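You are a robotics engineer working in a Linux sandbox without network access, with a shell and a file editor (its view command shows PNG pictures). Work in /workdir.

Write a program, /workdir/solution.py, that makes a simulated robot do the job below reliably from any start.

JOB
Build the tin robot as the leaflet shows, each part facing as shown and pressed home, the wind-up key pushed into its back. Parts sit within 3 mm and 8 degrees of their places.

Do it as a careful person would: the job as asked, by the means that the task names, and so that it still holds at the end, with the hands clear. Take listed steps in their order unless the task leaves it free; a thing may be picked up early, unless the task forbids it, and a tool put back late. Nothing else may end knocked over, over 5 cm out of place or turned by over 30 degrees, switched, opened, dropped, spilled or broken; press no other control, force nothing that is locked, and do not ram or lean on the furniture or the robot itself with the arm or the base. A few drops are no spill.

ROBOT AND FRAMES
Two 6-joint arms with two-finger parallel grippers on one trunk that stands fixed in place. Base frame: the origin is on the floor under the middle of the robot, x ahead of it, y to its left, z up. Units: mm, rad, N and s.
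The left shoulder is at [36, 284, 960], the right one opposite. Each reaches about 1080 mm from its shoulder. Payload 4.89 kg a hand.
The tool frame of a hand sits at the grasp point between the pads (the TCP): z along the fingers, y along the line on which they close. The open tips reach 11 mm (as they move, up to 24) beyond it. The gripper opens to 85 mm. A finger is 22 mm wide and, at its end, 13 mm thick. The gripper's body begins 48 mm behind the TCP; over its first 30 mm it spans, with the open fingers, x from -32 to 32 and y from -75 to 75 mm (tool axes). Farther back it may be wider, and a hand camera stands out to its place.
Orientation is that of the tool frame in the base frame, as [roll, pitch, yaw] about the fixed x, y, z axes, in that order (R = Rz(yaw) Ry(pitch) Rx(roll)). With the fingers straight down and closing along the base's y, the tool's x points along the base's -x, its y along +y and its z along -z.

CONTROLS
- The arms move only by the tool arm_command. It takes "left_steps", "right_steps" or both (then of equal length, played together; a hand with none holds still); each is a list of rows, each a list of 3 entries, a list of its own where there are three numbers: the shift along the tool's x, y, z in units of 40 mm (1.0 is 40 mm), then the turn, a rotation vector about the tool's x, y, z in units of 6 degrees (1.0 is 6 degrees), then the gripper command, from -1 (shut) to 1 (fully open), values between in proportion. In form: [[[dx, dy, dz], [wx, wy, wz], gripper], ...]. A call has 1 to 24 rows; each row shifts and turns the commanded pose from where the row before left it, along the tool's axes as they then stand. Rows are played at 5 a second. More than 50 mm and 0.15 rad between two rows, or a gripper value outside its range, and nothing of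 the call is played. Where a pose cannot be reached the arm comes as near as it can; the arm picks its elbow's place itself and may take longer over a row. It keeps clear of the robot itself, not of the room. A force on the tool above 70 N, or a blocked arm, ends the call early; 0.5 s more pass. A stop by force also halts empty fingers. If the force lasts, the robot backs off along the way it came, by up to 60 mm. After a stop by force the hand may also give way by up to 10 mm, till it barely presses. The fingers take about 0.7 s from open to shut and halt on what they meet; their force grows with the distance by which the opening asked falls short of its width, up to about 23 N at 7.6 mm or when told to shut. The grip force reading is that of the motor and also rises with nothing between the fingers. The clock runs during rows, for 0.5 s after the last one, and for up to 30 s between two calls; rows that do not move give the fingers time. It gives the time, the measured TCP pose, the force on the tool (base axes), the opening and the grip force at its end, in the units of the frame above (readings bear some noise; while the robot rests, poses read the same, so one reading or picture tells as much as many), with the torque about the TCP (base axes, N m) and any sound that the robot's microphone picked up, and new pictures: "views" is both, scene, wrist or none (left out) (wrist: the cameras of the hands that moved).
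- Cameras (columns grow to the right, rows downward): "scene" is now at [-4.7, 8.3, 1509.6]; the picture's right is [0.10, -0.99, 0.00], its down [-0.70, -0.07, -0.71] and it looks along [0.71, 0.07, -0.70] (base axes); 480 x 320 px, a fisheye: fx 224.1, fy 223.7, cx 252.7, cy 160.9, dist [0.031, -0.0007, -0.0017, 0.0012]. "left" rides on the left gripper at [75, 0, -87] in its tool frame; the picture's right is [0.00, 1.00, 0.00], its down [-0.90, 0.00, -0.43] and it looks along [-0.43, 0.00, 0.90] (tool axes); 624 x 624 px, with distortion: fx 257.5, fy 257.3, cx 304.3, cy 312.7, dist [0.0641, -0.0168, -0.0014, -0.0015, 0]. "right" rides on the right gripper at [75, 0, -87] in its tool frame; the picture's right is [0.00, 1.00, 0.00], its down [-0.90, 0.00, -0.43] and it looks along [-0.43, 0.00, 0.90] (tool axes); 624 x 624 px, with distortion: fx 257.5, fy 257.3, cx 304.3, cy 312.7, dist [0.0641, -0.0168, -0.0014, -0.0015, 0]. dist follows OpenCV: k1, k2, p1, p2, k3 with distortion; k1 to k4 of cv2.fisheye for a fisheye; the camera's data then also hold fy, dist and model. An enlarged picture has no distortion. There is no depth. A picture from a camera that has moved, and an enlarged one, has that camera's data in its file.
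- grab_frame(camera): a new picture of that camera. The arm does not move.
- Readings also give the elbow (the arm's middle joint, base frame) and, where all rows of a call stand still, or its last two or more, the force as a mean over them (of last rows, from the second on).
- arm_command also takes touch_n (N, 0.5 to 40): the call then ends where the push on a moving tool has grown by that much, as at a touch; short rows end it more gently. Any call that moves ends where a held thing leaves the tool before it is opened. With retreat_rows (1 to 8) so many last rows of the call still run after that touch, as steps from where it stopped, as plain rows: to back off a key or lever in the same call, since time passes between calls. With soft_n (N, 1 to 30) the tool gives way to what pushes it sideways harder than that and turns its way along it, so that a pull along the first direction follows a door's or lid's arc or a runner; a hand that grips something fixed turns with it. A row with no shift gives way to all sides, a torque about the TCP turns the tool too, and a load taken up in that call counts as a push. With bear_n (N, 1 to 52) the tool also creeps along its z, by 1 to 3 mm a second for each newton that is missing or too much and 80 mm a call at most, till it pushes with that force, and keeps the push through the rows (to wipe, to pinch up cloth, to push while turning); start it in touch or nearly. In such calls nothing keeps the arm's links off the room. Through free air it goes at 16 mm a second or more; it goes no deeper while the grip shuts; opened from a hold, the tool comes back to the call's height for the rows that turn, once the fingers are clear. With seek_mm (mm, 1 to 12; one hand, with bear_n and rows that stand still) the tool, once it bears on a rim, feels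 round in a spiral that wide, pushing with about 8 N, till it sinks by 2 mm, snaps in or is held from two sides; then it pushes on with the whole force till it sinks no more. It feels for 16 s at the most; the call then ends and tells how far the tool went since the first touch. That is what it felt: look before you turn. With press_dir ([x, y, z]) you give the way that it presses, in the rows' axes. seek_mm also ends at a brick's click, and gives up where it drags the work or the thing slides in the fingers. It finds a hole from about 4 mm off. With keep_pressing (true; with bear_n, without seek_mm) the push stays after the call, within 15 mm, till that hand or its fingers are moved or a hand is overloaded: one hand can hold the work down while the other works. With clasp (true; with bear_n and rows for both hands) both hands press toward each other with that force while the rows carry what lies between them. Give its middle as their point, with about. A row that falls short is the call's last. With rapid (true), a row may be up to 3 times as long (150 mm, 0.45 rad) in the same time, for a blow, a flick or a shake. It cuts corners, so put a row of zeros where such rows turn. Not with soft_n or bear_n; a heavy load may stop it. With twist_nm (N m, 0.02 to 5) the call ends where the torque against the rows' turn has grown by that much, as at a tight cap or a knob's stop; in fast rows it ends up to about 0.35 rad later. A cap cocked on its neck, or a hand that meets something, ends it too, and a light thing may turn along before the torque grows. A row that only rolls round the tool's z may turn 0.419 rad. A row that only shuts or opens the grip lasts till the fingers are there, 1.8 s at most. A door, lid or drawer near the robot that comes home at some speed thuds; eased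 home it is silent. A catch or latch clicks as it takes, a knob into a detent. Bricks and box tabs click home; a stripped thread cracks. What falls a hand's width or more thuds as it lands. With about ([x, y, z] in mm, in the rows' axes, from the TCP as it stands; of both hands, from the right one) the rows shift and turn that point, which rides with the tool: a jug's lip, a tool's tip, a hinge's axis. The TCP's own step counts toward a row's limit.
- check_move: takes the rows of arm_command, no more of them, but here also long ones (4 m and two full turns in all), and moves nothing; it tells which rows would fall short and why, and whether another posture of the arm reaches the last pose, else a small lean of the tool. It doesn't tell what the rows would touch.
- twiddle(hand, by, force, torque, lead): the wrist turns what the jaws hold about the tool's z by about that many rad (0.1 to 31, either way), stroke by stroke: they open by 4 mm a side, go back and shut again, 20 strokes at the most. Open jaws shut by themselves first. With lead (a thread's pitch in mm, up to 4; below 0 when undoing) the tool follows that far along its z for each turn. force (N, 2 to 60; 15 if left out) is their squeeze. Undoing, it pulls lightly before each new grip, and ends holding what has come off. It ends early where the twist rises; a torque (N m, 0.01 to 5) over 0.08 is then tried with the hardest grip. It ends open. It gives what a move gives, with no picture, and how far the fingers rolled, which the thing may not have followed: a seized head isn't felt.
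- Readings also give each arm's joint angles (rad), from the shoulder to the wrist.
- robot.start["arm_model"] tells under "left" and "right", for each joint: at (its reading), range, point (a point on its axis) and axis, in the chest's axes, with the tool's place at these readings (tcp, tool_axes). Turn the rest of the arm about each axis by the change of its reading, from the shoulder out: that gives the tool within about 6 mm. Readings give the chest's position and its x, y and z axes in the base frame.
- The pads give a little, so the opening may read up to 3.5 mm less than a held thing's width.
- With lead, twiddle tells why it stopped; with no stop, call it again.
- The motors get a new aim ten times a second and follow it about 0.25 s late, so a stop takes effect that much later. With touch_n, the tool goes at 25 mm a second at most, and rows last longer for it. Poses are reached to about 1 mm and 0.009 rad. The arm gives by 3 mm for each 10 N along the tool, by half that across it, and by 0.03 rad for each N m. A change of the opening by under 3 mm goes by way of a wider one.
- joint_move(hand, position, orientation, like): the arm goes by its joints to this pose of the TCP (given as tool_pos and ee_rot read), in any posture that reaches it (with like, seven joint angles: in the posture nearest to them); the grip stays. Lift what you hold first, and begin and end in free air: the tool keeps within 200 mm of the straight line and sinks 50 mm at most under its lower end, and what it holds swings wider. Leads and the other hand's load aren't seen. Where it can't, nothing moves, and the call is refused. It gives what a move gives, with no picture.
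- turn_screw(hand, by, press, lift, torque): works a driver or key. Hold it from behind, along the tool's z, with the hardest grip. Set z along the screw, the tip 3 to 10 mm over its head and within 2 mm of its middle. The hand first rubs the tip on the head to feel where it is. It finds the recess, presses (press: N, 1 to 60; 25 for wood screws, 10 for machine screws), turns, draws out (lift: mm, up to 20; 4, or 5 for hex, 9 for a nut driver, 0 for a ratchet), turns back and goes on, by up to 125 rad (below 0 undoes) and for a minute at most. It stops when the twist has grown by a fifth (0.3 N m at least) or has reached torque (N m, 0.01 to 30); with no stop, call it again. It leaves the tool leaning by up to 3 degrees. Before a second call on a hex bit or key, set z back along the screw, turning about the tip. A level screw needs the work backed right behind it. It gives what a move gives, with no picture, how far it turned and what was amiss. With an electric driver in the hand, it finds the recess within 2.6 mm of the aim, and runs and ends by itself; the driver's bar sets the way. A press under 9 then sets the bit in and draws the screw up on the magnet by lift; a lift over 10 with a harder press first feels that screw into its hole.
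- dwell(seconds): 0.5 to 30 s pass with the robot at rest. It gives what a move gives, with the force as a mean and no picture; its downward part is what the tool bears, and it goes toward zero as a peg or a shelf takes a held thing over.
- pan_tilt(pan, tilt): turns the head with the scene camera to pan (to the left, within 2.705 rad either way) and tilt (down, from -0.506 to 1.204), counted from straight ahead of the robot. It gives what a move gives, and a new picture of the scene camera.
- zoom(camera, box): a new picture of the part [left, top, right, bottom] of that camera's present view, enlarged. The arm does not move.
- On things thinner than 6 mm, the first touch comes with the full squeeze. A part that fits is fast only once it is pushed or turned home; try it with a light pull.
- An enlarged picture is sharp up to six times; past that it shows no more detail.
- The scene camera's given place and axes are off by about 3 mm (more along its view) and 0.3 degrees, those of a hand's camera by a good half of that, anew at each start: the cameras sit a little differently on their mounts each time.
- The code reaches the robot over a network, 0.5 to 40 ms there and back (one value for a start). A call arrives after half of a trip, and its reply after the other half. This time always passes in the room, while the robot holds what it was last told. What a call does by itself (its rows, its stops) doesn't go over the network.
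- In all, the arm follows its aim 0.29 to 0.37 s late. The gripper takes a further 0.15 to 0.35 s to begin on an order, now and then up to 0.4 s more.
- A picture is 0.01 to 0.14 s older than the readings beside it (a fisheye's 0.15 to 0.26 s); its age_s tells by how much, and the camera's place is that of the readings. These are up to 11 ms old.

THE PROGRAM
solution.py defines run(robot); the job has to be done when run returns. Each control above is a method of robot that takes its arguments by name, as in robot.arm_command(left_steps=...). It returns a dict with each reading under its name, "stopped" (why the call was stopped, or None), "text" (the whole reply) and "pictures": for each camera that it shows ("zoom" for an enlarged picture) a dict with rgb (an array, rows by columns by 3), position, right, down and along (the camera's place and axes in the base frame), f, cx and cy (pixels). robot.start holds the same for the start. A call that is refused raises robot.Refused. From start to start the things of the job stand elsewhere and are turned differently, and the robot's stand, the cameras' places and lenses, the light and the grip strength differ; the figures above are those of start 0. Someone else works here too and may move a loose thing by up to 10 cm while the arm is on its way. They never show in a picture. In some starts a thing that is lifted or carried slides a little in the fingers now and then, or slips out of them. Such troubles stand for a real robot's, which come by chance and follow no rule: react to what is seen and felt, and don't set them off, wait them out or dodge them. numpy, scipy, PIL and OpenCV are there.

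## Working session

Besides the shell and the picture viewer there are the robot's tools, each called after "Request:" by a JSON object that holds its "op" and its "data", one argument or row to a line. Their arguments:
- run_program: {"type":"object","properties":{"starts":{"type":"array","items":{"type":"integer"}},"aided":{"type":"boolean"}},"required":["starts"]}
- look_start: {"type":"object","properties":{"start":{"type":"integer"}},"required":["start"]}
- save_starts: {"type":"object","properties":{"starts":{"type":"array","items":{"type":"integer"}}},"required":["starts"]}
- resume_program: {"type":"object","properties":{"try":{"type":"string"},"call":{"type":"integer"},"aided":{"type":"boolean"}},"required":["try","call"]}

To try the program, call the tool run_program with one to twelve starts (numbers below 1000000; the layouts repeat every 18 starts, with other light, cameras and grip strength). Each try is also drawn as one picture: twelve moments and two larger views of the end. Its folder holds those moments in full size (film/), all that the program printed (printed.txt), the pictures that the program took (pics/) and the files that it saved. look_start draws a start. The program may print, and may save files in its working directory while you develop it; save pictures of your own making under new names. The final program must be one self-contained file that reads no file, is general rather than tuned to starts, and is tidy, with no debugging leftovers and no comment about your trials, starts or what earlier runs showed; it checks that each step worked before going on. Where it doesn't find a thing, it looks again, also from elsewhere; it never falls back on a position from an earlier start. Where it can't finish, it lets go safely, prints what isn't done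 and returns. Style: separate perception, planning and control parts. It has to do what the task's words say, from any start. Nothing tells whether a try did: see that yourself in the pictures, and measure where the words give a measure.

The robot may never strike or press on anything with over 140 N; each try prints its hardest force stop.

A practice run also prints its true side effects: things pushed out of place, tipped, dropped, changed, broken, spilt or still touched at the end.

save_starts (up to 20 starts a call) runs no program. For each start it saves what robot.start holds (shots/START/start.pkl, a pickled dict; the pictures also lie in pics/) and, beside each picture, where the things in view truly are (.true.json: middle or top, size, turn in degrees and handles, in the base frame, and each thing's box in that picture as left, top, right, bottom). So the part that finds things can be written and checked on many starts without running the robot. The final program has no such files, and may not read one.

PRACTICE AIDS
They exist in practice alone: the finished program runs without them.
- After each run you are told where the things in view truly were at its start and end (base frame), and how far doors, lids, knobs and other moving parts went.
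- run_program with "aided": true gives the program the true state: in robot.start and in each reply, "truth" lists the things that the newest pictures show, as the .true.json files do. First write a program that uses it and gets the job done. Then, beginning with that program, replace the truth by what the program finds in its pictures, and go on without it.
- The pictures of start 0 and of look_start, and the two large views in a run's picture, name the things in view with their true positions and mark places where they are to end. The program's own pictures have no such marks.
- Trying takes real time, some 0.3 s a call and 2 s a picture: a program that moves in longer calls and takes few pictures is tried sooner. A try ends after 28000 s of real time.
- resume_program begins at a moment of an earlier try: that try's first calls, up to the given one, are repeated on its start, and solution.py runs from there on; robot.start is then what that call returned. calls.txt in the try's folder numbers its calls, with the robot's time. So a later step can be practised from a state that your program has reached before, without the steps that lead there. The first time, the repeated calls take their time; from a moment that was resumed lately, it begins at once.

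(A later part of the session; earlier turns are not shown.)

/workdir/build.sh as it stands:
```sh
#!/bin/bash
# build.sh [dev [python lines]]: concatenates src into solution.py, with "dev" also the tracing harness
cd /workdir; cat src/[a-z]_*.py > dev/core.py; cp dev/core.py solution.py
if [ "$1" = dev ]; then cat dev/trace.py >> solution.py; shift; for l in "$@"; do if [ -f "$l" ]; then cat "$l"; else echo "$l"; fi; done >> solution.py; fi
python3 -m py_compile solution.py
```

```bash
cd /workdir; for s in 6 8; do echo == $s; grep -E "PUSH|heard|== state|INJECT|inject|RELATCH|BOW|offs.*\] key|bear_n" runs/037_start$s/trace.txt | cut -c1-130 | sed 's/ | stopped.*//; s/call.*//; s/.soft_n.: 30, //' | sed -n '/state 5/,$p'; done
```

```text
== 6
[278 c132] == state 5 hip 
[306 c146]    > l {'bear_n': 7} [-1.   1.3  6.5] w 56.7 z 833.5 heard: snap 
[310 c149] INJECT
[310 c149]   PUSH hip 0.0 26 unlatched 0
[320 c153]    > r {'bear_n': 26} [-1.9 -3.6 24.8] w 44.9 z 847.3  
[323 c154] after inject 0
[323 c154] == state 6 motor 
[352 c171] == state 7 chest 
[380 c185]    > l {'touch_n': 3} [ 1.  -0.1 -1.3] w 50.1 z 890.5 heard: snap
[385 c188] == state 8 panel 
[420 c205] INJECT
[420 c205]   PUSH chest 0.0 22 unlatched 0
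[428 c208]    > r {'bear_n': 22} [-1.2 -2.5 19.7] w 36.8 z 910.2 heard: pop 
[430 c209] after inject 1
[430 c209]   PUSH chest 0.0 0 unlatched 1
[436 c212]   PUSH chest 0.0 5 unlatched 1
[440 c215]    > r {'bear_n': 5} [0.3 0.1 3.7] w 35.3 z 910.9  
[443 c216]   PUSH chest 0.0 0 unlatched 1
[448 c219] RELATCHED 1 3
[448 c219] == state 9 key 
[488 c241]   fit offsets [63] key 0.21/214 [ 2.2 -1.4  1.7] r[ 2.5  7.  -1.2]
[488 c241]   fit offsets [63] key 0.22/213 [ 2.3 -1.3  1.4] r[ 1.9 -1.4  0.5]
[488 c241]   fit offsets [63] key 0.61/194 [-0.2 -1.3 -1.5] r[-3.  22.7  0.7]
[488 c241]   fit offsets [63] key 0.63/194 [-1.7 -0.9 -0.5] r[-3.  11.5  0.4]
[488 c241]   fit offsets [63] key 0.62/194 [-1.1 -1.  -1. ] r[-3.1 -0.  -0. ]
[488 c241]   fit offsets [63] key 0.63/194 [-0.9 -1.  -1.2] r[ -3.1 -11.5  -0.2]
[488 c241]   fit offsets [63] key 0.34/188 [ 0.6 -3.9 -2.8] r[-4.1 -3.  -3. ]
[488 c241]   fit offsets [63] key 0.29/206 [-0.3 -1.6  2.9] r[ -0.8 -14.1  -0.9]
[488 c241]   fit offsets [63] key 0.32/168 [ 0.1 -3.7 -1.3] r[-2.6 -7.3 -2.4]
[488 c241]   offs [63] key [-1.5  0.6 -0.8] r[-3.   0.   0.1]
[488 c241] == state 10 yoke 
[519 c257]    > l {'touch_n': 3} [ 1.   0.1 -1.5] w 10.0 z 922.4 heard: snap
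[522 c258]    > l {'bear_n': 7} [-0.6  0.3  5.2] w 10.0 z 922.2  
[524 c259]    > l {'bear_n': 12} [-1.1  0.6 11.7] w 10.0 z 922.2  
[525 c260]    > l {'bear_n': 15} [-1.8  0.9 14.7] w 10.0 z 922.2  
[530 c263] INJECT
[530 c263]   PUSH yoke 0.0 26 unlatched 1
[540 c267]    > r {'bear_n': 26} [-1.5 -3.2 27.4] w 0.0 z 940.9  
[543 c268] after inject 1
[543 c268] == state 11 arm 
[568 c281]    > l {'touch_n': 3} [-1.   0.4 -0.2] w 27.8 z 914.0 heard: snap
[574 c284] INJECT
[574 c284]   PUSH arm -52.4 6 unlatched 1
[584 c288]    > r {'bear_n': 6} [-0.7 -0.6  5.5] w 13.9 z 919.6  
[586 c289] after inject 1
[586 c289] == state 12 arm 
[620 c303]    > r {'touch_n': 3} [ 0.7 -0.1 -0.3] w 28.0 z 912.6 heard: snap
[626 c306] INJECT
[626 c306]   PUSH arm 52.4 12 unlatched 1
[636 c310]    > l {'bear_n': 12} [-0.8 -2.  11.4] w 13.9 z 919.2 heard: pop 
[638 c311] after inject 2
[638 c311]   PUSH arm 52.4 0 unlatched 2
[640 c313]    > l {'touch_n': 3} [-0.5  1.4  1. ] w 13.6 z 919.9 heard: snap
[644 c314]   PUSH arm -52.4 0 unlatched 1
[656 c318]   PUSH yoke 0.0 0 unlatched 1
[662 c321]   PUSH arm 52.4 5 unlatched 1
[673 c325]    > l {'bear_n': 5} [-0.7 -0.3  4.9] w 14.0 z 919.8  
[676 c326]   PUSH arm -52.4 5 unlatched 1
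[687 c330]    > r {'bear_n': 5} [-0.4 -0.2  3.9] w 14.1 z 919.8  
[690 c331]   PUSH yoke 0.0 5 unlatched 1
[695 c334]    > r {'bear_n': 5} [-0.1  0.   6.2] w 0.2 z 941.1  
[698 c335]   PUSH arm 52.4 0 unlatched 1
[710 c339]   PUSH arm -52.4 0 unlatched 1
[722 c343]   PUSH yoke 0.0 0 unlatched 1
[728 c346] RELATCHED 1 6
[728 c346] == state 13 collar 
[758 c363] INJECT
[758 c363]   PUSH arm -52.4 12 unlatched 1
[763 c366]    > r {'bear_n': 12} [-2.   1.5 12.3] w 13.3 z 919.1 heard: pop 
[766 c367] after inject 2
[766 c367]   PUSH arm 52.4 0 unlatched 2
[773 c370]    > l {'touch_n': 3} [0.2 0.3 0.7] w 13.3 z 920.0 heard: snap
[777 c371]   PUSH arm -52.4 0 unlatched 1
[790 c375]   PUSH yoke 0.0 0 unlatched 1
[796 c378]   PUSH arm 52.4 5 unlatched 1
[806 c382]    > l {'bear_n': 5} [-0.5  0.   4.3] w 13.3 z 919.6  
[809 c383]   PUSH arm -52.4 5 unlatched 1
[821 c387]    > r {'bear_n': 5} [-0.4  0.4  5.5] w 14.0 z 919.8  
[824 c388]   PUSH yoke 0.0 5 unlatched 1
[828 c391]    > r {'bear_n': 5} [-0.1 -0.1  3.3] w 0.0 z 941.2  
[831 c392]   PUSH arm 52.4 0 unlatched 1
[843 c396]   PUSH arm -52.4 0 unlatched 1
[856 c400]   PUSH yoke 0.0 0 unlatched 1
[861 c403] RELATCHED 1 6
[861 c403] == state 14 head 
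[891 c418]    > l {'bear_n': 7} [-1.2  0.5  6. ] w 40.1 z 949.0  
[893 c419]    > l {'bear_n': 12} [-2.3  0.9 11.5] w 40.1 z 947.7  
[895 c420]    > l {'bear_n': 15} [-3.7  1.7 13.8] w 40.1 z 943.7 heard: snap 
[899 c423] == state 15 beacon 
[928 c438]    > r {'bear_n': 7} [ 0.2 -0.5  5.1] w 19.8 z 968.3  
[929 c439]    > r {'bear_n': 12} [-1.1 -0.8 10.9] w 19.8 z 967.2 heard: snap 
[931 c440]    > r {'bear_n': 15} [-2.4 -0.9 15.8] w 19.8 z 967.2  
[936 c443] INJECT
[936 c443]   PUSH beacon 0.0 26 unlatched 1
[946 c447]    > l {'bear_n': 26} [-1.3  1.2 23.2] w 0.1 z 983.4 heard: pop 
[949 c448] after inject 2
[949 c448]   PUSH beacon 0.0 0 unlatched 2
[950 c450]    > l {'touch_n': 3} [-0.1  0.4  0.9] w 0.1 z 984.2 heard: snap
[954 c451]   PUSH head 0.0 0 unlatched 1
[961 c454]   PUSH arm 52.4 0 unlatched 1
[967 c457]   PUSH arm -52.4 0 unlatched 1
[980 c461]   PUSH beacon 0.0 5 unlatched 1
[990 c465]    > l {'bear_n': 5} [-0.5  0.6  5.3] w 0.0 z 984.3  
[993 c466]   PUSH head 0.0 5 unlatched 1
[998 c469]    > l {'bear_n': 5} [ 0.4 -0.1  4.6] w 26.0 z 965.3  
[1001 c470]   PUSH arm 52.4 5 unlatched 1
[1006 c473]    > l {'bear_n': 5} [-0.5  0.5  4.2] w 14.1 z 919.8  
[1009 c474]   PUSH arm -52.4 5 unlatched 1
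[1021 c478]    > r {'bear_n': 5} [-0.7  0.   3.8] w 13.2 z 919.8  
[1024 c479]   PUSH beacon 0.0 0 unlatched 1
[1036 c483]   PUSH head 0.0 0 unlatched 1
[1042 c486]   PUSH arm 52.4 0 unlatched 1
[1049 c489]   PUSH arm -52.4 0 unlatched 1
[1061 c493] RELATCHED 1 8
[1061 c493] == state 16 aerial 
[1088 c508]    > l {'touch_n': 3} [0.  0.7 0.7] w 12.4 z 968.2 heard: snap
[1090 c509]    > l {'bear_n': 7} [-2.   1.1  6.4] w 12.4 z 968.0  
[1092 c510]    > l {'bear_n': 12} [-1.3  2.3 11.6] w 12.4 z 967.8  
[1094 c511]    > l {'bear_n': 15} [-2.6  2.5 13.8] w 12.4 z 967.6  
[1098 c514] == state 17 aerial 
[1145 c537]    > r {'touch_n': 3} [ 0.9 -0.6  0.6] w 12.4 z 968.1 heard: snap
[1147 c538]    > r {'bear_n': 7} [-1.  -1.5  8.1] w 12.4 z 968.0  
[1149 c539]    > r {'bear_n': 12} [-2.2 -2.  13.2] w 12.4 z 967.8  
[1151 c540]    > r {'bear_n': 15} [ 0.6 -3.2 15.1] w 12.4 z 967.6  
[1155 c543]   PUSH aerial 18.6 0 unlatched 1
[1167 c547]   PUSH aerial -18.6 0 unlatched 1
[1178 c551]   PUSH beacon 0.0 0 unlatched 1
[1184 c554]   PUSH head 0.0 0 unlatched 1
[1192 c557]   PUSH aerial 18.6 5 unlatched 1
[1202 c561]    > l {'bear_n': 5} [-0.3 -0.5  6.3] w 0.0 z 1001.8  
[1205 c562]   PUSH aerial -18.6 5 unlatched 1
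[1215 c566]    > r {'bear_n': 5} [0.  1.2 5.5] w 0.1 z 1002.1  
[1218 c567]   PUSH beacon 0.0 5 unlatched 1
[1223 c570]    > r {'bear_n': 5} [-1.3 -0.8  4.6] w 0.1 z 984.5  
[1226 c571]   PUSH head 0.0 5 unlatched 1
[1232 c574]    > r {'bear_n': 5} [-1.2 -0.6  5.2] w 26.1 z 965.2  
[1235 c575]   PUSH aerial 18.6 0 unlatched 1
[1246 c579]   PUSH aerial -18.6 0 unlatched 1
[1258 c583]   PUSH beacon 0.0 0 unlatched 1
[1264 c586]   PUSH head 0.0 0 unlatched 1
[1272 c589] RELATCHED 1 10
[1276 c592]   fit offsets [98] key 0.35/165 [-0.7 -4.5 -1.6] r[-0.7  0.4  3.3]
[1276 c592]   fit offsets [98] key 0.31/209 [ 0.1 -1.2  0.5] r[-1.1 15.1  0.2]
[1276 c592]   fit offsets [98] key 0.26/205 [-0.4 -1.2 -0.6] r[-2.7  9.1 -0.9]
[1276 c592]   fit offsets [98] key 0.36/194 [-0.  -0.8 -1.8] r[-2.7 12.1 -1.8]
[1276 c592]   fit offsets [98] key 0.66/198 [ 0.8 -0.6 -1.6] r[-3.5 11.7 -1. ]
[1276 c592]   fit offsets [98] key 0.67/198 [ 0.4 -0.7 -1.9] r[-3.4  0.4 -1.2]
[1276 c592]   fit offsets [98] key 0.67/199 [-0.2 -0.9 -2.7] r[ -3.1 -10.8  -1.8]
[1276 c592]   fit offsets [98] key 0.66/198 [ 1.6 -0.6 -1. ] r[ -3.  -22.6  -1.9]
[1276 c592]   fit offsets [98] key 0.19/210 [-0.2 -1.3 -0.1] r[ -3.  -14.3  -2.2]
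[1276 c592]   offs [98] key [-1.2  0.6 -2.4] r[-3.5 12.1 -1.2]
[1276 c592]   BOW left 3.4
[1292 c597]   fit offsets [99] key 0.30/197 [-0.6 -1.2 -1.5] r[-3.9  7.4  0.6]
[1292 c597]   fit offsets [99] key 0.31/198 [-0.3 -1.  -1.7] r[-3.6 -3.4 -0.8]
[1292 c597]   fit offsets [99] key 0.28/160 [ 0.3 -1.1 -1.2] r[-0.6  3.1  0.1]
[1292 c597]   fit offsets [99] key 0.64/196 [ 0.7 -0.6 -1.6] r[-3.4 16.6  0.9]
[1292 c597]   fit offsets [99] key 0.64/196 [ 0.6 -0.7 -1.6] r[-3.5  5.2  0.4]
[1292 c597]   fit offsets [99] key 0.64/196 [ 1.  -0.6 -1.4] r[-3.5 -6.2  0.1]
[1292 c597]   fit offsets [99] key 0.65/195 [ 1.6 -0.6 -0.8] r[ -3.7 -17.8   0.1]
[1292 c597]   fit offsets [99] key 0.42/196 [ 1.  -1.4 -1.6] r[ -4.1 -26.9   1.9]
[1292 c597]   fit offsets [99] key 0.21/207 [-0.2 -0.9  0.5] r[ -1.3 -19.5  -2. ]
[1292 c597]   offs [99] key [ 1.2  0.9 -1.4] r[-3.6  5.1  0.8]
[1292 c597]   BOW left 2.6
[1306 c602]   fit offsets [100] key 0.33/172 [-1.2 -3.  -1.5] r[ 0.9 -4.   2.7]
[1306 c602]   fit offsets [100] key 0.32/198 [-0.  -1.2  2. ] r[-1.6 14.7  0.7]
[1306 c602]   fit offsets [100] key 0.30/201 [ 0.4 -1.  -1.3] r[-2.  15.5  1.3]
[1306 c602]   fit offsets [100] key 0.66/196 [-1.1 -0.9 -1.8] r[-3.4 15.8  1. ]
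[1306 c602]   fit offsets [100] key 0.66/196 [ 0.9 -0.6 -1.4] r[-3.5  4.1  0.7]
[1306 c602]   fit offsets [100] key 0.66/196 [ 1.1 -0.6 -1.2] r[-3.6 -7.3  0.3]
[1306 c602]   fit offsets [100] key 0.66/195 [ 1.3 -0.6 -1. ] r[ -3.6 -18.8   0.1]
[1306 c602]   fit offsets [100] key 0.25/203 [ 1.6 -0.9 -1.1] r[ -1.  -15.7   0.3]
[1306 c602]   fit offsets [100] key 0.19/205 [-1.2 -1.3 -1.5] r[ -1.3 -20.7  -2. ]
[1306 c602]   offs [100] key [ 0.8  0.9 -1.5] r[-3.5  4.1  0.9]
[1306 c602]   BOW left 1.9
[1319 c607]   fit offsets [101] key 0.33/169 [-1.4 -2.9 -1.5] r[ 1.9 -0.7  2.3]
[1319 c607]   fit offsets [101] key 0.30/202 [ 0.6 -0.8 -2. ] r[-1.5  3.5 -0.4]
[1319 c607]   fit offsets [101] key 0.30/173 [-0.9 -1.1 -0.9] r[ 4.5  4.9 -1.6]
[1319 c607]   fit offsets [101] key 0.66/193 [-1.1 -0.8 -1.8] r[-3.3 11.5  1.9]
[1319 c607]   fit offsets [101] key 0.66/193 [ 0.3 -0.7 -1.6] r[-3.4 -0.   1.7]
[1319 c607]   fit offsets [101] key 0.66/193 [-0.1 -0.8 -1.9] r[ -3.6 -11.4   1.2]
[1319 c607]   fit offsets [101] key 0.66/193 [ 0.8 -0.7 -1.5] r[ -3.7 -22.9   0.9]
[1319 c607]   fit offsets [101] key 0.25/203 [ 1.1 -0.9 -1.6] r[ -1.3 -19.4   1. ]
[1319 c607]   fit offsets [101] key 0.20/218 [ 0.3 -0.5 -1.2] r[ 0.6 -3.  -3.4]
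[1319 c607]   offs [101] key [-0.5  0.7 -1.8] r[-3.4  0.   1.5]
[1327 c612]   fit offsets [102, 103] key 0.37/158 [-0.6 -3.9 -1.2] r[-2.3  7.8 -1.2]
[1327 c612]   fit offsets [102, 103] key 0.36/160 [-0.7 -3.4 -1.4] r[-1.3 -2.2 -2.8]
[1327 c612]   fit offsets [102, 103] key 0.44/192 [ 0.7 -0.8 -2. ] r[-6.7  1.3  0. ]
[1327 c612]   fit offsets [102, 103] key 0.61/175 [-0.2 -1.  -1.3] r[-3.1 11.   2.3]
[1327 c612]   fit offsets [102, 103] key 0.61/176 [ 0.1 -1.  -1.3] r[-3.3 -0.5  2.1]
[1327 c612]   fit offsets [102, 103] key 0.62/175 [ 1.  -1.1 -0.9] r[ -3.4 -12.    1.5]
[1327 c612]   fit offsets [102, 103] key 0.62/178 [-0.  -0.9 -1.8] r[ -3.6 -23.3   1.4]
[1327 c612]   fit offsets [102, 103] key 0.35/206 [ 1.1 -0.6 -1. ] r[ -0.2 -21.4  -0.9]
[1327 c612]   fit offsets [102, 103] key 0.30/227 [ 0.5 -0.4 -0.4] r[ 0.8 -5.7 -1.1]
[1338 c614] == state end 
== 8
[281 c135] == state 5 hip 
[304 c143] == state look_around 
[367 c169] == state 5 hip 
[391 c181]    > l {'touch_n': 3} [ 0.  -0.7 -0.8] w 56.7 z 833.4 heard: snap
[396 c184] INJECT
[396 c184]   PUSH hip 0.0 26 unlatched 0
[407 c188]    > r {'bear_n': 26} [-2.3 -3.  23.5] w 44.8 z 847.4  
[410 c189] after inject 0
[410 c189] == state 6 motor 
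[437 c205] == state 7 chest 
[468 c220]    > l {'bear_n': 7} [-0.2  0.   6.1] w 50.1 z 889.6 heard: snap 
[473 c223] == state 8 panel 
[509 c241] INJECT
[509 c241]   PUSH chest 0.0 22 unlatched 0
[522 c246]    > l {'bear_n': 22} [-1.1  1.6 21.2] w 37.1 z 910.1 heard: pop 
[525 c247] after inject 1
[525 c247]   PUSH chest 0.0 0 unlatched 1
[531 c250]   PUSH chest 0.0 5 unlatched 1
[535 c253]    > l {'bear_n': 5} [-0.5  1.3  5.8] w 36.0 z 910.7  
[538 c254]   PUSH chest 0.0 0 unlatched 1
[544 c257] RELATCHED 1 3
[544 c257] == state 9 key 
[589 c280]   fit offsets [77] key 0.32/171 [-0.8 -3.8 -1.1] r[-0.1 15.4  2.7]
[589 c280]   fit offsets [77] key 0.41/199 [-0.7 -1.4 -1.8] r[ 2.5 15.3  0.6]
[589 c280]   fit offsets [77] key 0.42/198 [-0.2 -1.4 -1.9] r[2.3 3.8 1.2]
[589 c280]   fit offsets [77] key 0.55/204 [-0.4 -1.2 -0.9] r[-3.3 -0.  -0.2]
[589 c280]   fit offsets [77] key 0.55/204 [-0.5 -1.2 -1. ] r[ -3.2 -11.5  -0.8]
[589 c280]   fit offsets [77] key 0.54/203 [-0.1 -1.2 -1.1] r[ -3.3 -22.9  -0.1]
[589 c280]   fit offsets [77] key 0.22/198 [ 0.9 -1.4 -1.6] r[ -2.1 -14.5   0.8]
[589 c280]   fit offsets [77] key 0.21/206 [ 1.2 -1.4 -0.8] r[-2.5  6.9 -1.4]
[589 c280]   fit offsets [77] key 0.23/217 [ 1.2 -1.5 -0.7] r[-1.8 -5.2 -2.5]
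[589 c280]   offs [77] key [-0.2  0.3 -0.9] r[ -3.3 -11.5  -0.5]
[589 c280] == state 10 yoke 
[606 c286] == state look_around 
[672 c311] == state 10 yoke 
[701 c323]    > l {'bear_n': 7} [-0.4  0.7  6.1] w 10.3 z 923.4 heard: snap 
[703 c324]    > l {'bear_n': 12} [-0.5  0.1 11.5] w 10.3 z 923.3  
[704 c325]    > l {'bear_n': 15} [-0.4  1.5 14.5] w 10.3 z 923.3  
[709 c328] INJECT
[709 c328]   PUSH yoke 0.0 26 unlatched 1
[715 c331]    > l {'bear_n': 26} [-3.   1.9 24.9] w 0.1 z 940.6  
[718 c332] after inject 1
[718 c332] == state 11 arm 
[744 c345]    > r {'touch_n': 3} [ 0.  -0.6 -0.4] w 27.7 z 912.6 heard: snap
[749 c348] INJECT
[749 c348]   PUSH arm -52.4 6 unlatched 1
[760 c352]    > l {'bear_n': 6} [-1.1  0.5  6.1] w 13.8 z 919.6  
[763 c353] after inject 1
[763 c353] == state 12 arm 
[793 c368]    > l {'touch_n': 3} [0.3 0.7 0.7] w 28.0 z 917.0 heard: snap
[798 c371] INJECT
[798 c371]   PUSH arm 52.4 12 unlatched 1
[804 c374]    > l {'bear_n': 12} [-1.  -1.7 12.4] w 13.2 z 918.7 heard: pop, pop 
[807 c375] after inject 3
[807 c375]   PUSH arm 52.4 0 unlatched 3
[808 c377]    > l {'touch_n': 3} [-0.7 -0.2  1.9] w 13.2 z 920.2 heard: snap, snap
[812 c378]   PUSH arm -52.4 0 unlatched 1
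[819 c381]   PUSH yoke 0.0 0 unlatched 1
[821 c383]    > l {'touch_n': 3} [-0.1 -0.5 -0.3] w 0.1 z 941.9 heard: snap
[825 c384] RELATCHED 0 7
[825 c384] == state 13 collar 
[857 c402] INJECT
[857 c402]   PUSH arm -52.4 12 unlatched 0
[868 c406]    > l {'bear_n': 12} [-1.   3.4 12.4] w 14.0 z 919.0 heard: pop, pop 
[871 c407] after inject 2
[871 c407]   PUSH arm 52.4 0 unlatched 2
[873 c409]    > l {'touch_n': 3} [0.4 0.4 1. ] w 14.0 z 919.8 heard: snap
[878 c410]   PUSH arm -52.4 0 unlatched 1
[884 c413]   PUSH yoke 0.0 0 unlatched 1
[886 c415]    > l {'touch_n': 3} [0.  0.9 0.1] w 0.1 z 942.1 heard: snap
[890 c416] RELATCHED 0 7
[890 c416] == state 14 head 
[921 c432]    > r {'bear_n': 7} [-0.5 -0.5  6.2] w 39.8 z 948.0  
[922 c433]    > r {'bear_n': 12} [-2.5 -1.2 10.5] w 39.8 z 947.0  
[924 c434]    > r {'bear_n': 15} [-3.9 -2.  12.4] w 39.8 z 942.9 heard: snap 
[929 c437] == state 15 beacon 
[953 c449]    > r {'bear_n': 7} [-0.3 -0.2  5.5] w 20.2 z 969.7  
[954 c450]    > r {'bear_n': 12} [ 0.  -1.2 11.3] w 20.2 z 968.6 heard: snap 
[960 c453] INJECT
[960 c453]   PUSH beacon 0.0 26 unlatched 0
[970 c457]    > l {'bear_n': 26} [-2.3  2.1 26.7] w 0.1 z 983.9  
[973 c458] after inject 0
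[973 c458] == state 16 aerial 
[1000 c472]    > l {'touch_n': 3} [ 0.  -0.6  1.7] w 12.4 z 968.6 heard: snap
[1005 c475] == state 17 aerial 
[1051 c497]    > r {'touch_n': 3} [1.5 0.  1.7] w 12.5 z 968.8 heard: snap 
[1056 c500] RELATCHED 0 11
[1062 c503]   fit offsets [126] key 0.32/197 [-0.6 -1.4 -1.5] r[-0.1 15.9  2.6]
[1062 c503]   fit offsets [126] key 0.40/208 [-0.6 -1.1 -2. ] r[ 2.  14.7 -0.3]
[1062 c503]   fit offsets [126] key 0.41/208 [-0.2 -1.1 -2.1] r[ 2.1  3.1 -0.4]
[1062 c503]   fit offsets [126] key 0.58/204 [-0.3 -1.1 -1.2] r[-3.4  0.5  0.5]
[1062 c503]   fit offsets [126] key 0.58/204 [ 0.2 -1.  -1.2] r[ -3.4 -10.9   0. ]
[1062 c503]   fit offsets [126] key 0.58/204 [ 0.3 -1.  -1.2] r[ -3.3 -22.4  -0.4]
[1062 c503]   fit offsets [126] key 0.26/194 [ 1.2 -0.9 -1.2] r[ -2.7 -20.3  -1.2]
[1062 c503]   fit offsets [126] key 0.24/206 [ 1.2 -1.4 -1.4] r[-2.3  5.4 -1.9]
[1062 c503]   fit offsets [126] key 0.21/218 [ 1.6 -1.  -0.2] r[-1.4 -2.6 -2.6]
[1062 c503]   offs [126] key [ 0.2  0.5 -1.2] r[ -3.4 -10.9   0. ]
[1066 c504]   BOW right 3.4
[1083 c512]   fit offsets [127] key 0.22/208 [-0.4 -0.8  0.6] r[ 1.1 15.9  2.5]
[1083 c512]   fit offsets [127] key 0.40/202 [-1.6 -2.  -1.6] r[-2.6 20.1 -1.5]
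[1083 c512]   fit offsets [127] key 0.63/196 [-1.5 -1.3 -1.5] r[-3.  11.8  0.5]
[1083 c512]   fit offsets [127] key 0.63/196 [-0.7 -1.4 -2.1] r[-3.1  0.2  0. ]
[1083 c512]   fit offsets [127] key 0.63/196 [ 0.6 -1.6 -2.5] r[ -3.1 -11.4  -0.1]
[1083 c512]   fit offsets [127] key 0.38/194 [-0.6 -1.9 -2.1] r[ -1.9 -11.5  -0.6]
[1083 c512]   fit offsets [127] key 0.26/203 [ 0.6 -1.9 -1.1] r[-1.6 -9.3 -1. ]
[1083 c512]   fit offsets [127] key 0.26/171 [-0.3 -1.4  0.5] r[ -0.5 -15.5  -1.3]
[1083 c512]   fit offsets [127] key 0.35/172 [ 1.6 -3.8 -1.4] r[-2.8  2.8 -0.9]
[1083 c512]   offs [127] key [ 0.6 -0.1 -2.5] r[ -3.1 -11.4  -0.1]
[1083 c512]   BOW right 1.9
[1099 c520]   fit offsets [128] key 0.22/203 [ 0.2 -1.   0.3] r[-0.7 23.8  1.6]
[1099 c520]   fit offsets [128] key 0.26/200 [-1.2 -2.1 -1.5] r[-3.5 10.5 -0.2]
[1099 c520]   fit offsets [128] key 0.57/193 [-2.2 -1.  -0.5] r[-3.3 24.4 -0.8]
[1099 c520]   fit offsets [128] key 0.59/192 [-0.9 -1.1 -1.5] r[-3.2 12.9 -0.8]
[1099 c520]   fit offsets [128] key 0.59/192 [-0.8 -1.1 -1.6] r[-3.1  1.5 -1.2]
[1099 c520]   fit offsets [128] key 0.57/195 [-0.1 -1.2 -1.8] r[ -2.9 -10.   -0.9]
[1099 c520]   fit offsets [128] key 0.34/201 [-0.2 -1.8 -2.9] r[-0.9 -7.  -2.3]
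[1099 c520]   fit offsets [128] key 0.34/195 [ 0.5 -1.6 -2.5] r[ -4.2 -12.9   0.3]
[1099 c520]   fit offsets [128] key 0.36/164 [ 1.2 -3.4 -1.3] r[-2.1 -9.3 -3.9]
[1099 c520]   offs [128] key [-0.8  0.4 -1.6] r[-3.1  1.5 -1.2]
[1109 c525]   fit offsets [129, 130] key 0.38/164 [ 0.1 -3.6 -1.5] r[-2.1  7.5  0. ]
[1109 c525]   fit offsets [129, 130] key 0.38/160 [-0.2 -3.5 -1.4] r[-1.9 -3.6 -0.9]
[1109 c525]   fit offsets [129, 130] key 0.38/192 [-0.3 -1.  -1.5] r[ -1.9 -12.4  -2. ]
[1109 c525]   fit offsets [129, 130] key 0.65/187 [ 0.  -1.4 -1.2] r[-3.4 13.  -1. ]
[1109 c525]   fit offsets [129, 130] key 0.66/193 [-0.8 -1.3 -1.6] r[-3.1  1.6 -1.6]
[1109 c525]   fit offsets [129, 130] key 0.66/191 [-0.4 -1.3 -1.7] r[-2.9 -9.9 -1.8]
[1109 c525]   fit offsets [129, 130] key 0.65/190 [ 0.5 -1.4 -1.3] r[ -2.7 -21.3  -1.9]
[1109 c525]   fit offsets [129, 130] key 0.41/217 [ 1.1 -1.2 -1. ] r[ -1.2 -19.7  -2. ]
[1109 c525]   fit offsets [129, 130] key 0.22/202 [ 0.9 -1.6 -0.6] r[ 0.3 -9.6  1. ]
[1123 c527] == state end 
```

```bash
cd /workdir; ./build.sh; cp -r src dev/src_037; sed -n '/^class Builder/,$p' solution.py; sed -n '/def offsets/,/^class Handler/p' solution.py
```

```text
class Builder(Handler):
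    """Carries out the steps in their order, checking each."""

    def __init__(self, robot):
        super().__init__(robot)
        self.doubts = set()

    def loose(self, kind):
        """The loose parts of a kind, upright ones first; with none, something that may be one is nudged."""
        for hunch in [hunch for hunch in self.world.hunches if hunch.kind == kind][:1]:
            if not any(thing.kind == kind for thing in self.world.loose):
                self.nudge(hunch)
        parts = [thing for thing in self.world.loose if thing.kind == kind]
        if not parts:
            raise Trouble(f'the {kind} is not to be seen')
        return sorted(parts, key=lambda thing: not thing.upright)

    def make_handier(self, thing):
        if plan := self.world.plan_betterment(thing):
            self.move(*plan)
        else:
            self.nudge(thing)

    def lay_foundation(self):
        """Stand the foot unit on the site, facing the robot."""
        world = self.world
        for _ in range(5):
            feet, = self.loose('feet')
            off = inv(world.site) @ feet.pose
            if norm(off[:3, 3]) < 10 and norm(rotvec(off)) < 0.1:
                world.loose.remove(feet)
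                world.toy.append(feet)
                return
            askew = [world.site @ turn(z=yaw) for yaw in YAWS[1:]]
            if plan := world.plan_move(feet, np.eye(4), [[world.site], askew]):
                self.move(feet, *plan)
            else:
                self.make_handier(feet)
        raise Trouble('the foot unit cannot be brought to the site')

    def fetch(self, step):
        """Take a part for a step, first standing it up or moving it to a better place if need be."""
        for _ in range(5):
            parts = self.loose(step.kind)
            options = [(cost, thing, grasp) for thing in parts if self.tell_front(thing)
                       for cost, grasp in self.world.fitting_grasps(thing, step)]
            if options:
                _, thing, grasp = min(options, key=lambda option: option[0])
                self.watch(self.hands[grasp.hand].other, step)
                return self.take(thing, grasp)
            self.make_handier(parts[0])
        raise Trouble(f'the {step.kind} cannot be gripped for fitting')

    def aim(self, hand, step, distance):
        """The tool pose that holds the load so far short of its seat; a panel keeps off the chest till it is low."""
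        off = shift(y=-4) if step.kind == 'panel' and distance > step.depth + 8 else np.eye(4)
        return self.world.stand @ off @ withdrawn(step, distance) @ inv(hand.hold)

    def short(self, hand, step):
        """How far a hand's load is short of its seat."""
        return (inv(self.world.stand) @ hand.tool @ hand.hold - step.seat)[:3, 3] @ step.side

    def present(self, hand, step):
        """Bring the load to just before its seat."""
        hover = self.aim(hand, step, step.depth + HOVER)
        height = self.headroom(hand, hover) if step.side[2] else 0
        self.go(hand, shift(z=height) @ hover, lift=True)
        if height:
            hand.glide((shift(z=height - 4) @ hover, 12), (hover, 5), touch_n=4)
        self.watch(hand.other, step)

    def lower_in(self, hand, step):
        """Ease the load down into its seat, nudging it past a rim; returns whether it is well in."""
        enough = min(step.depth - 3, 9) if step.catch else 4
        for _ in range(3):
            stages = ((step.depth - 3, 1.5), (2.5, 4), (-0.7, 1.5))
            hand.glide(*((self.aim(hand, step, distance), pace) for distance, pace in stages
                         if distance < self.short(hand, step) - 0.5), touch_n=3)
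            before = self.short(hand, step)
            if before > enough:
                hand.bear(6)
            if not enough < self.short(hand, step) < before - 2:
                break
        return self.short(hand, step) <= enough

    def slide_in(self, hand, step):
        """Push the load in from the side, looking between stages as the toy may slide; returns whether it is home."""
        for distance in (step.depth / 2, -1, -1):
            hand.glide((self.aim(hand, step, distance), 2), touch_n=3)
            self.line_up(hand, step)
            if not 1.2 < self.short(hand, step) < step.depth - 14:
                break
        return self.short(hand, step) < 2.2

    def insert(self, hand, step):
        """Line the load up and put it in, or else draw it back; returns whether it is in."""
        done = False
        try:
            self.line_up(hand, step)
            hand.settle(self.aim(hand, step, step.depth + 3))
            done = self.lower_in(hand, step) if step.side[2] else self.slide_in(hand, step)
        finally:
            way = step.depth + HOVER - self.short(hand, step)
            if not done and hand.load and way > 2:
                hand.glide((shift(*self.world.stand[:3, :3] @ step.side * way) @ hand.tool, 6))
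        return done

    def fit_part(self, step):
        """Fetch a part, put it in and press it home; returns the hand, now empty."""
        hand = self.fetch(step)
        self.present(hand, step)
        self.body.sounds.clear()
        if not any(self.insert(hand, step) for _ in range(3)):
            raise Trouble(f'the {step.kind} does not go in')
        for force in (7, 12, 15):
            if force <= step.catch and ('snap' not in self.body.sounds or self.unlatched(self.built + 1)):
                hand.bear(force)
        self.world.toy = toy_at(self.world.stand, len(self.world.toy) + 1)
        hand.let_go(hand.grasp.width + 12, 50)
        return hand

    def push(self, step, force=0):
        """Tap a part of the toy down with the fingertips, and bear on it if a force is given; returns the hand."""
        width, tools = pushes(step)
        options = [(hand, self.world.stand @ tool) for hand in self.hands.values() for tool in tools]
        hand, tool = min(options, key=lambda option: strain(option[0].name, option[1]) or np.inf)
        hand.asked = width
        height = max(self.headroom(hand, tool), 28)
        self.go(hand, shift(z=height) @ tool)
        hand.glide((shift(z=height - 4) @ tool, 12), (shift(z=10) @ tool, 4), (shift(z=-12) @ tool, 2), touch_n=3)
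        if force:
            hand.bear(force)
        hand.glide((shift(z=height) @ tool, 12))
        return hand

    def secure(self, hand, step):
        """See that the toy's newest part is home, pushing it if need be; returns whether it is, or None if unseen."""
        forces = [0, 0.7 * step.catch, step.catch] if step.catch else [6] * step.side[2]
        while (short := self.inspect(hand.other)) is not None:
            home = short < 2 and ('snap' in self.body.sounds or not step.catch)
            if home or not forces:
                return home
            hand = self.push(step, forces.pop(0))
        return None

    def do_step(self):
        """Add the leaflet's next part to the toy, and see that it sits."""
        world, index = self.world, len(self.world.toy)
        step, home = STEPS[index], None
        if step.kind in world.missing:
            # A part that slipped may have fallen into its seat.
            world.toy = toy_at(world.stand, index + 1)
            home = self.secure(self.nearest_first((world.stand @ step.seat)[:3, 3])[0], step)
            del world.toy[index + (home is not None):]
        if home is None:
            home = self.secure(self.fit_part(step), step)
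        if home is None:
            del world.toy[index:]
            self.look_around()
            if step.kind not in world.missing or len(world.toy) < index:
                raise Trouble(f'the {step.kind} did not stay in its seat')
            world.toy = toy_at(world.stand, index + 1)
        if not home:
            self.doubts.add(index)
        if 'pop' in self.body.sounds:
            self.relatch()

    def unlatched(self, count):
        """How many catches of a toy of so many parts do not hold, by what was heard."""
        return max(sum(step.catch > 0 for step in STEPS[:count]) - self.body.latched, 0)

    def relatch(self):
        """Tap the parts in turn till every catch has taken; hard pressing would only spring others."""
        for force, step in itertools.product((0, 5, 0), exposed_catches(self.built)):
            if self.unlatched(self.built):
                self.push(step, force)

    def press_bow(self, hand, height):
        """Press the key's bow on a hand's side down to a height above the key's seat."""
        tool = self.world.stand @ bow_press(hand.sign, height)
        above = shift(z=22) @ tool
        hand.asked = 0
        self.go(hand, above @ shift(z=-70))
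        if not hand.glide((above, 6), (shift(z=8) @ tool, 3), touch_n=3):
            hand.settle(shift(z=8) @ tool)
            hand.glide((tool, 0.7), touch_n=3)
        hand.glide((above, 4), (above @ shift(z=-70), 12))

    def level_key(self):
        """Set the key's bows level, as the jolts of later steps roll it on its shaft."""
        hand, height = self.hands[HANDS[0]], 3.4
        for attempt in range(8):
            offset, = self.offsets([self.side_view(hand.other, KEY)], [KEY])
            if offset is None or abs(roll := rotvec(offset)[1]) < 0.06:
                return
            if attempt:
                height -= np.clip(9 * roll * hand.sign, -1.5, 1.5)
            hand = max(self.hands.values(), key=lambda each: each.sign * roll)
            self.watch(hand.other, STEPS[KEY])
            self.press_bow(hand, height)

    def review(self):
        """Look at the finished toy from both sides, and note what is out of its seat, askew or facing backward."""
        middle, views = apply(self.world.stand, (0, 0, 120)), []
        for hand, azimuths in zip(self.hands.values(), ((-40, -55), (95, 80))):
            if self.take_stand([hand], middle, np.radians(list(itertools.product(azimuths, (20, 32)))), 340, ()):
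                views.append(hand.look(middle, 135))
        indices = [k for k in range(1, len(STEPS)) if PARTS[k] not in ('motor', 'collar')]
        for k, offset in zip(indices, self.offsets(views, indices)):
            thing = self.world.toy[k]
            amiss = offset is not None and (offset[:3, 3] @ STEPS[k].side > 3 or norm(rotvec(offset)) > np.radians(8))
            if amiss or faces_away(thing, views, self.world.others(thing)):
                self.doubts.add(k)

    def work(self, mistrust):
        """Build on from whatever state things are in; with mistrust, the next part is made out anew."""
        if self.world:
            for hand in self.hands.values():
                self.set_free(hand)
            if mistrust:
                self.world.loose = [thing for thing in self.world.loose if thing.kind not in PARTS[self.built:][:1]]
        self.look_around()
        if self.world.site is None:
            self.world.choose_site()
        self.clear_site()
        if not self.world.toy:
            self.lay_foundation()
        while len(self.world.toy) < len(STEPS):
            self.do_step()
        self.relatch()
        self.level_key()
        self.review()

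    @property
    def built(self):
        return len(self.world.toy) if self.world else 0

    def build(self):
        """Work till the toy is done, or till trouble has come too often at one step; then withdraw and report."""
        troubles = collections.Counter()
        try:
            while troubles[self.built] < PATIENCE:
                try:
                    self.work(mistrust=troubles[self.built] > 1)
                    break
                except (Trouble, ValueError) as trouble:
                    print(f'Trouble: {trouble}.')
                    troubles[self.built] += 1
        finally:
            hands = self.hands.values() if self.world else ()
            for action, hand in itertools.product((self.set_free, self.park), hands):
                with contextlib.suppress(Trouble):
                    action(hand)
            print(f'Not fitted: {", ".join(PARTS[self.built:]) or "nothing"}.')
            print(f'Fitted, but in doubt: {", ".join(PARTS[k] for k in sorted(self.doubts)) or "nothing"}.')
            print(f'Catches not heard to hold: {self.unlatched(self.built)}.')


def run(robot):
    Builder(robot).build()
    def offsets(self, views, indices):
        """How these parts of the toy are shifted and turned about their middles, in the toy's axes; None if unseen."""
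        def tried(step, thing, roll):
            centre = shift(*thing.middle) @ turn(z=yaw_of(world.stand))
            guess = centre @ shift(*np.multiply(step.side, 1.5)) @ turn(y=roll)
            copy = Thing(thing.kind, guess @ inv(centre) @ thing.pose)
            part = Group([copy], KEY_SLACK if step.kind == 'key' else SEATED_SLACK, guess)
            seek(part, views, world.others(thing), 900)
            fit([part], views, world.others(thing), reach=0.9)
            return part.share, inv(centre) @ copy.pose @ inv(thing.pose) @ centre

        world, toy, results = self.world, self.toy_group(STEPS[indices[0]]), []
        seek(toy, views, world.things, 600)
        fit([toy], views, world.things, reach=0.9, gap=1.5)
        for k in indices:
            rolls = np.linspace(-0.8, 0.8, 9) if k == KEY else (0,)
            share, offset = max((tried(STEPS[k], world.toy[k], roll) for roll in rolls), key=lambda found: found[0])
            results.append(offset if share >= PART_SEEN else None)
        return results

    def side_view(self, hand, index):
        """A picture of a part of the toy from a hand's side."""
        self.watch(hand, STEPS[index])
        thing = self.world.toy[index]
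        return hand.look(thing.middle, max(60, thing.shape.radius + 20))

    def inspect(self, watcher):
        """How far the toy's newest part is short of its seat, or None; in doubt the other hand looks as well."""
        index, views = len(self.world.toy) - 1, []
        for hand in (watcher, watcher.other):
            views.append(self.side_view(hand, index))
            offset, = self.offsets(views, [index])
            short = None if offset is None else offset[:3, 3] @ STEPS[index].side
            if short is not None and short < 1.5:
                break
        return short


class Handler(Observer):
```

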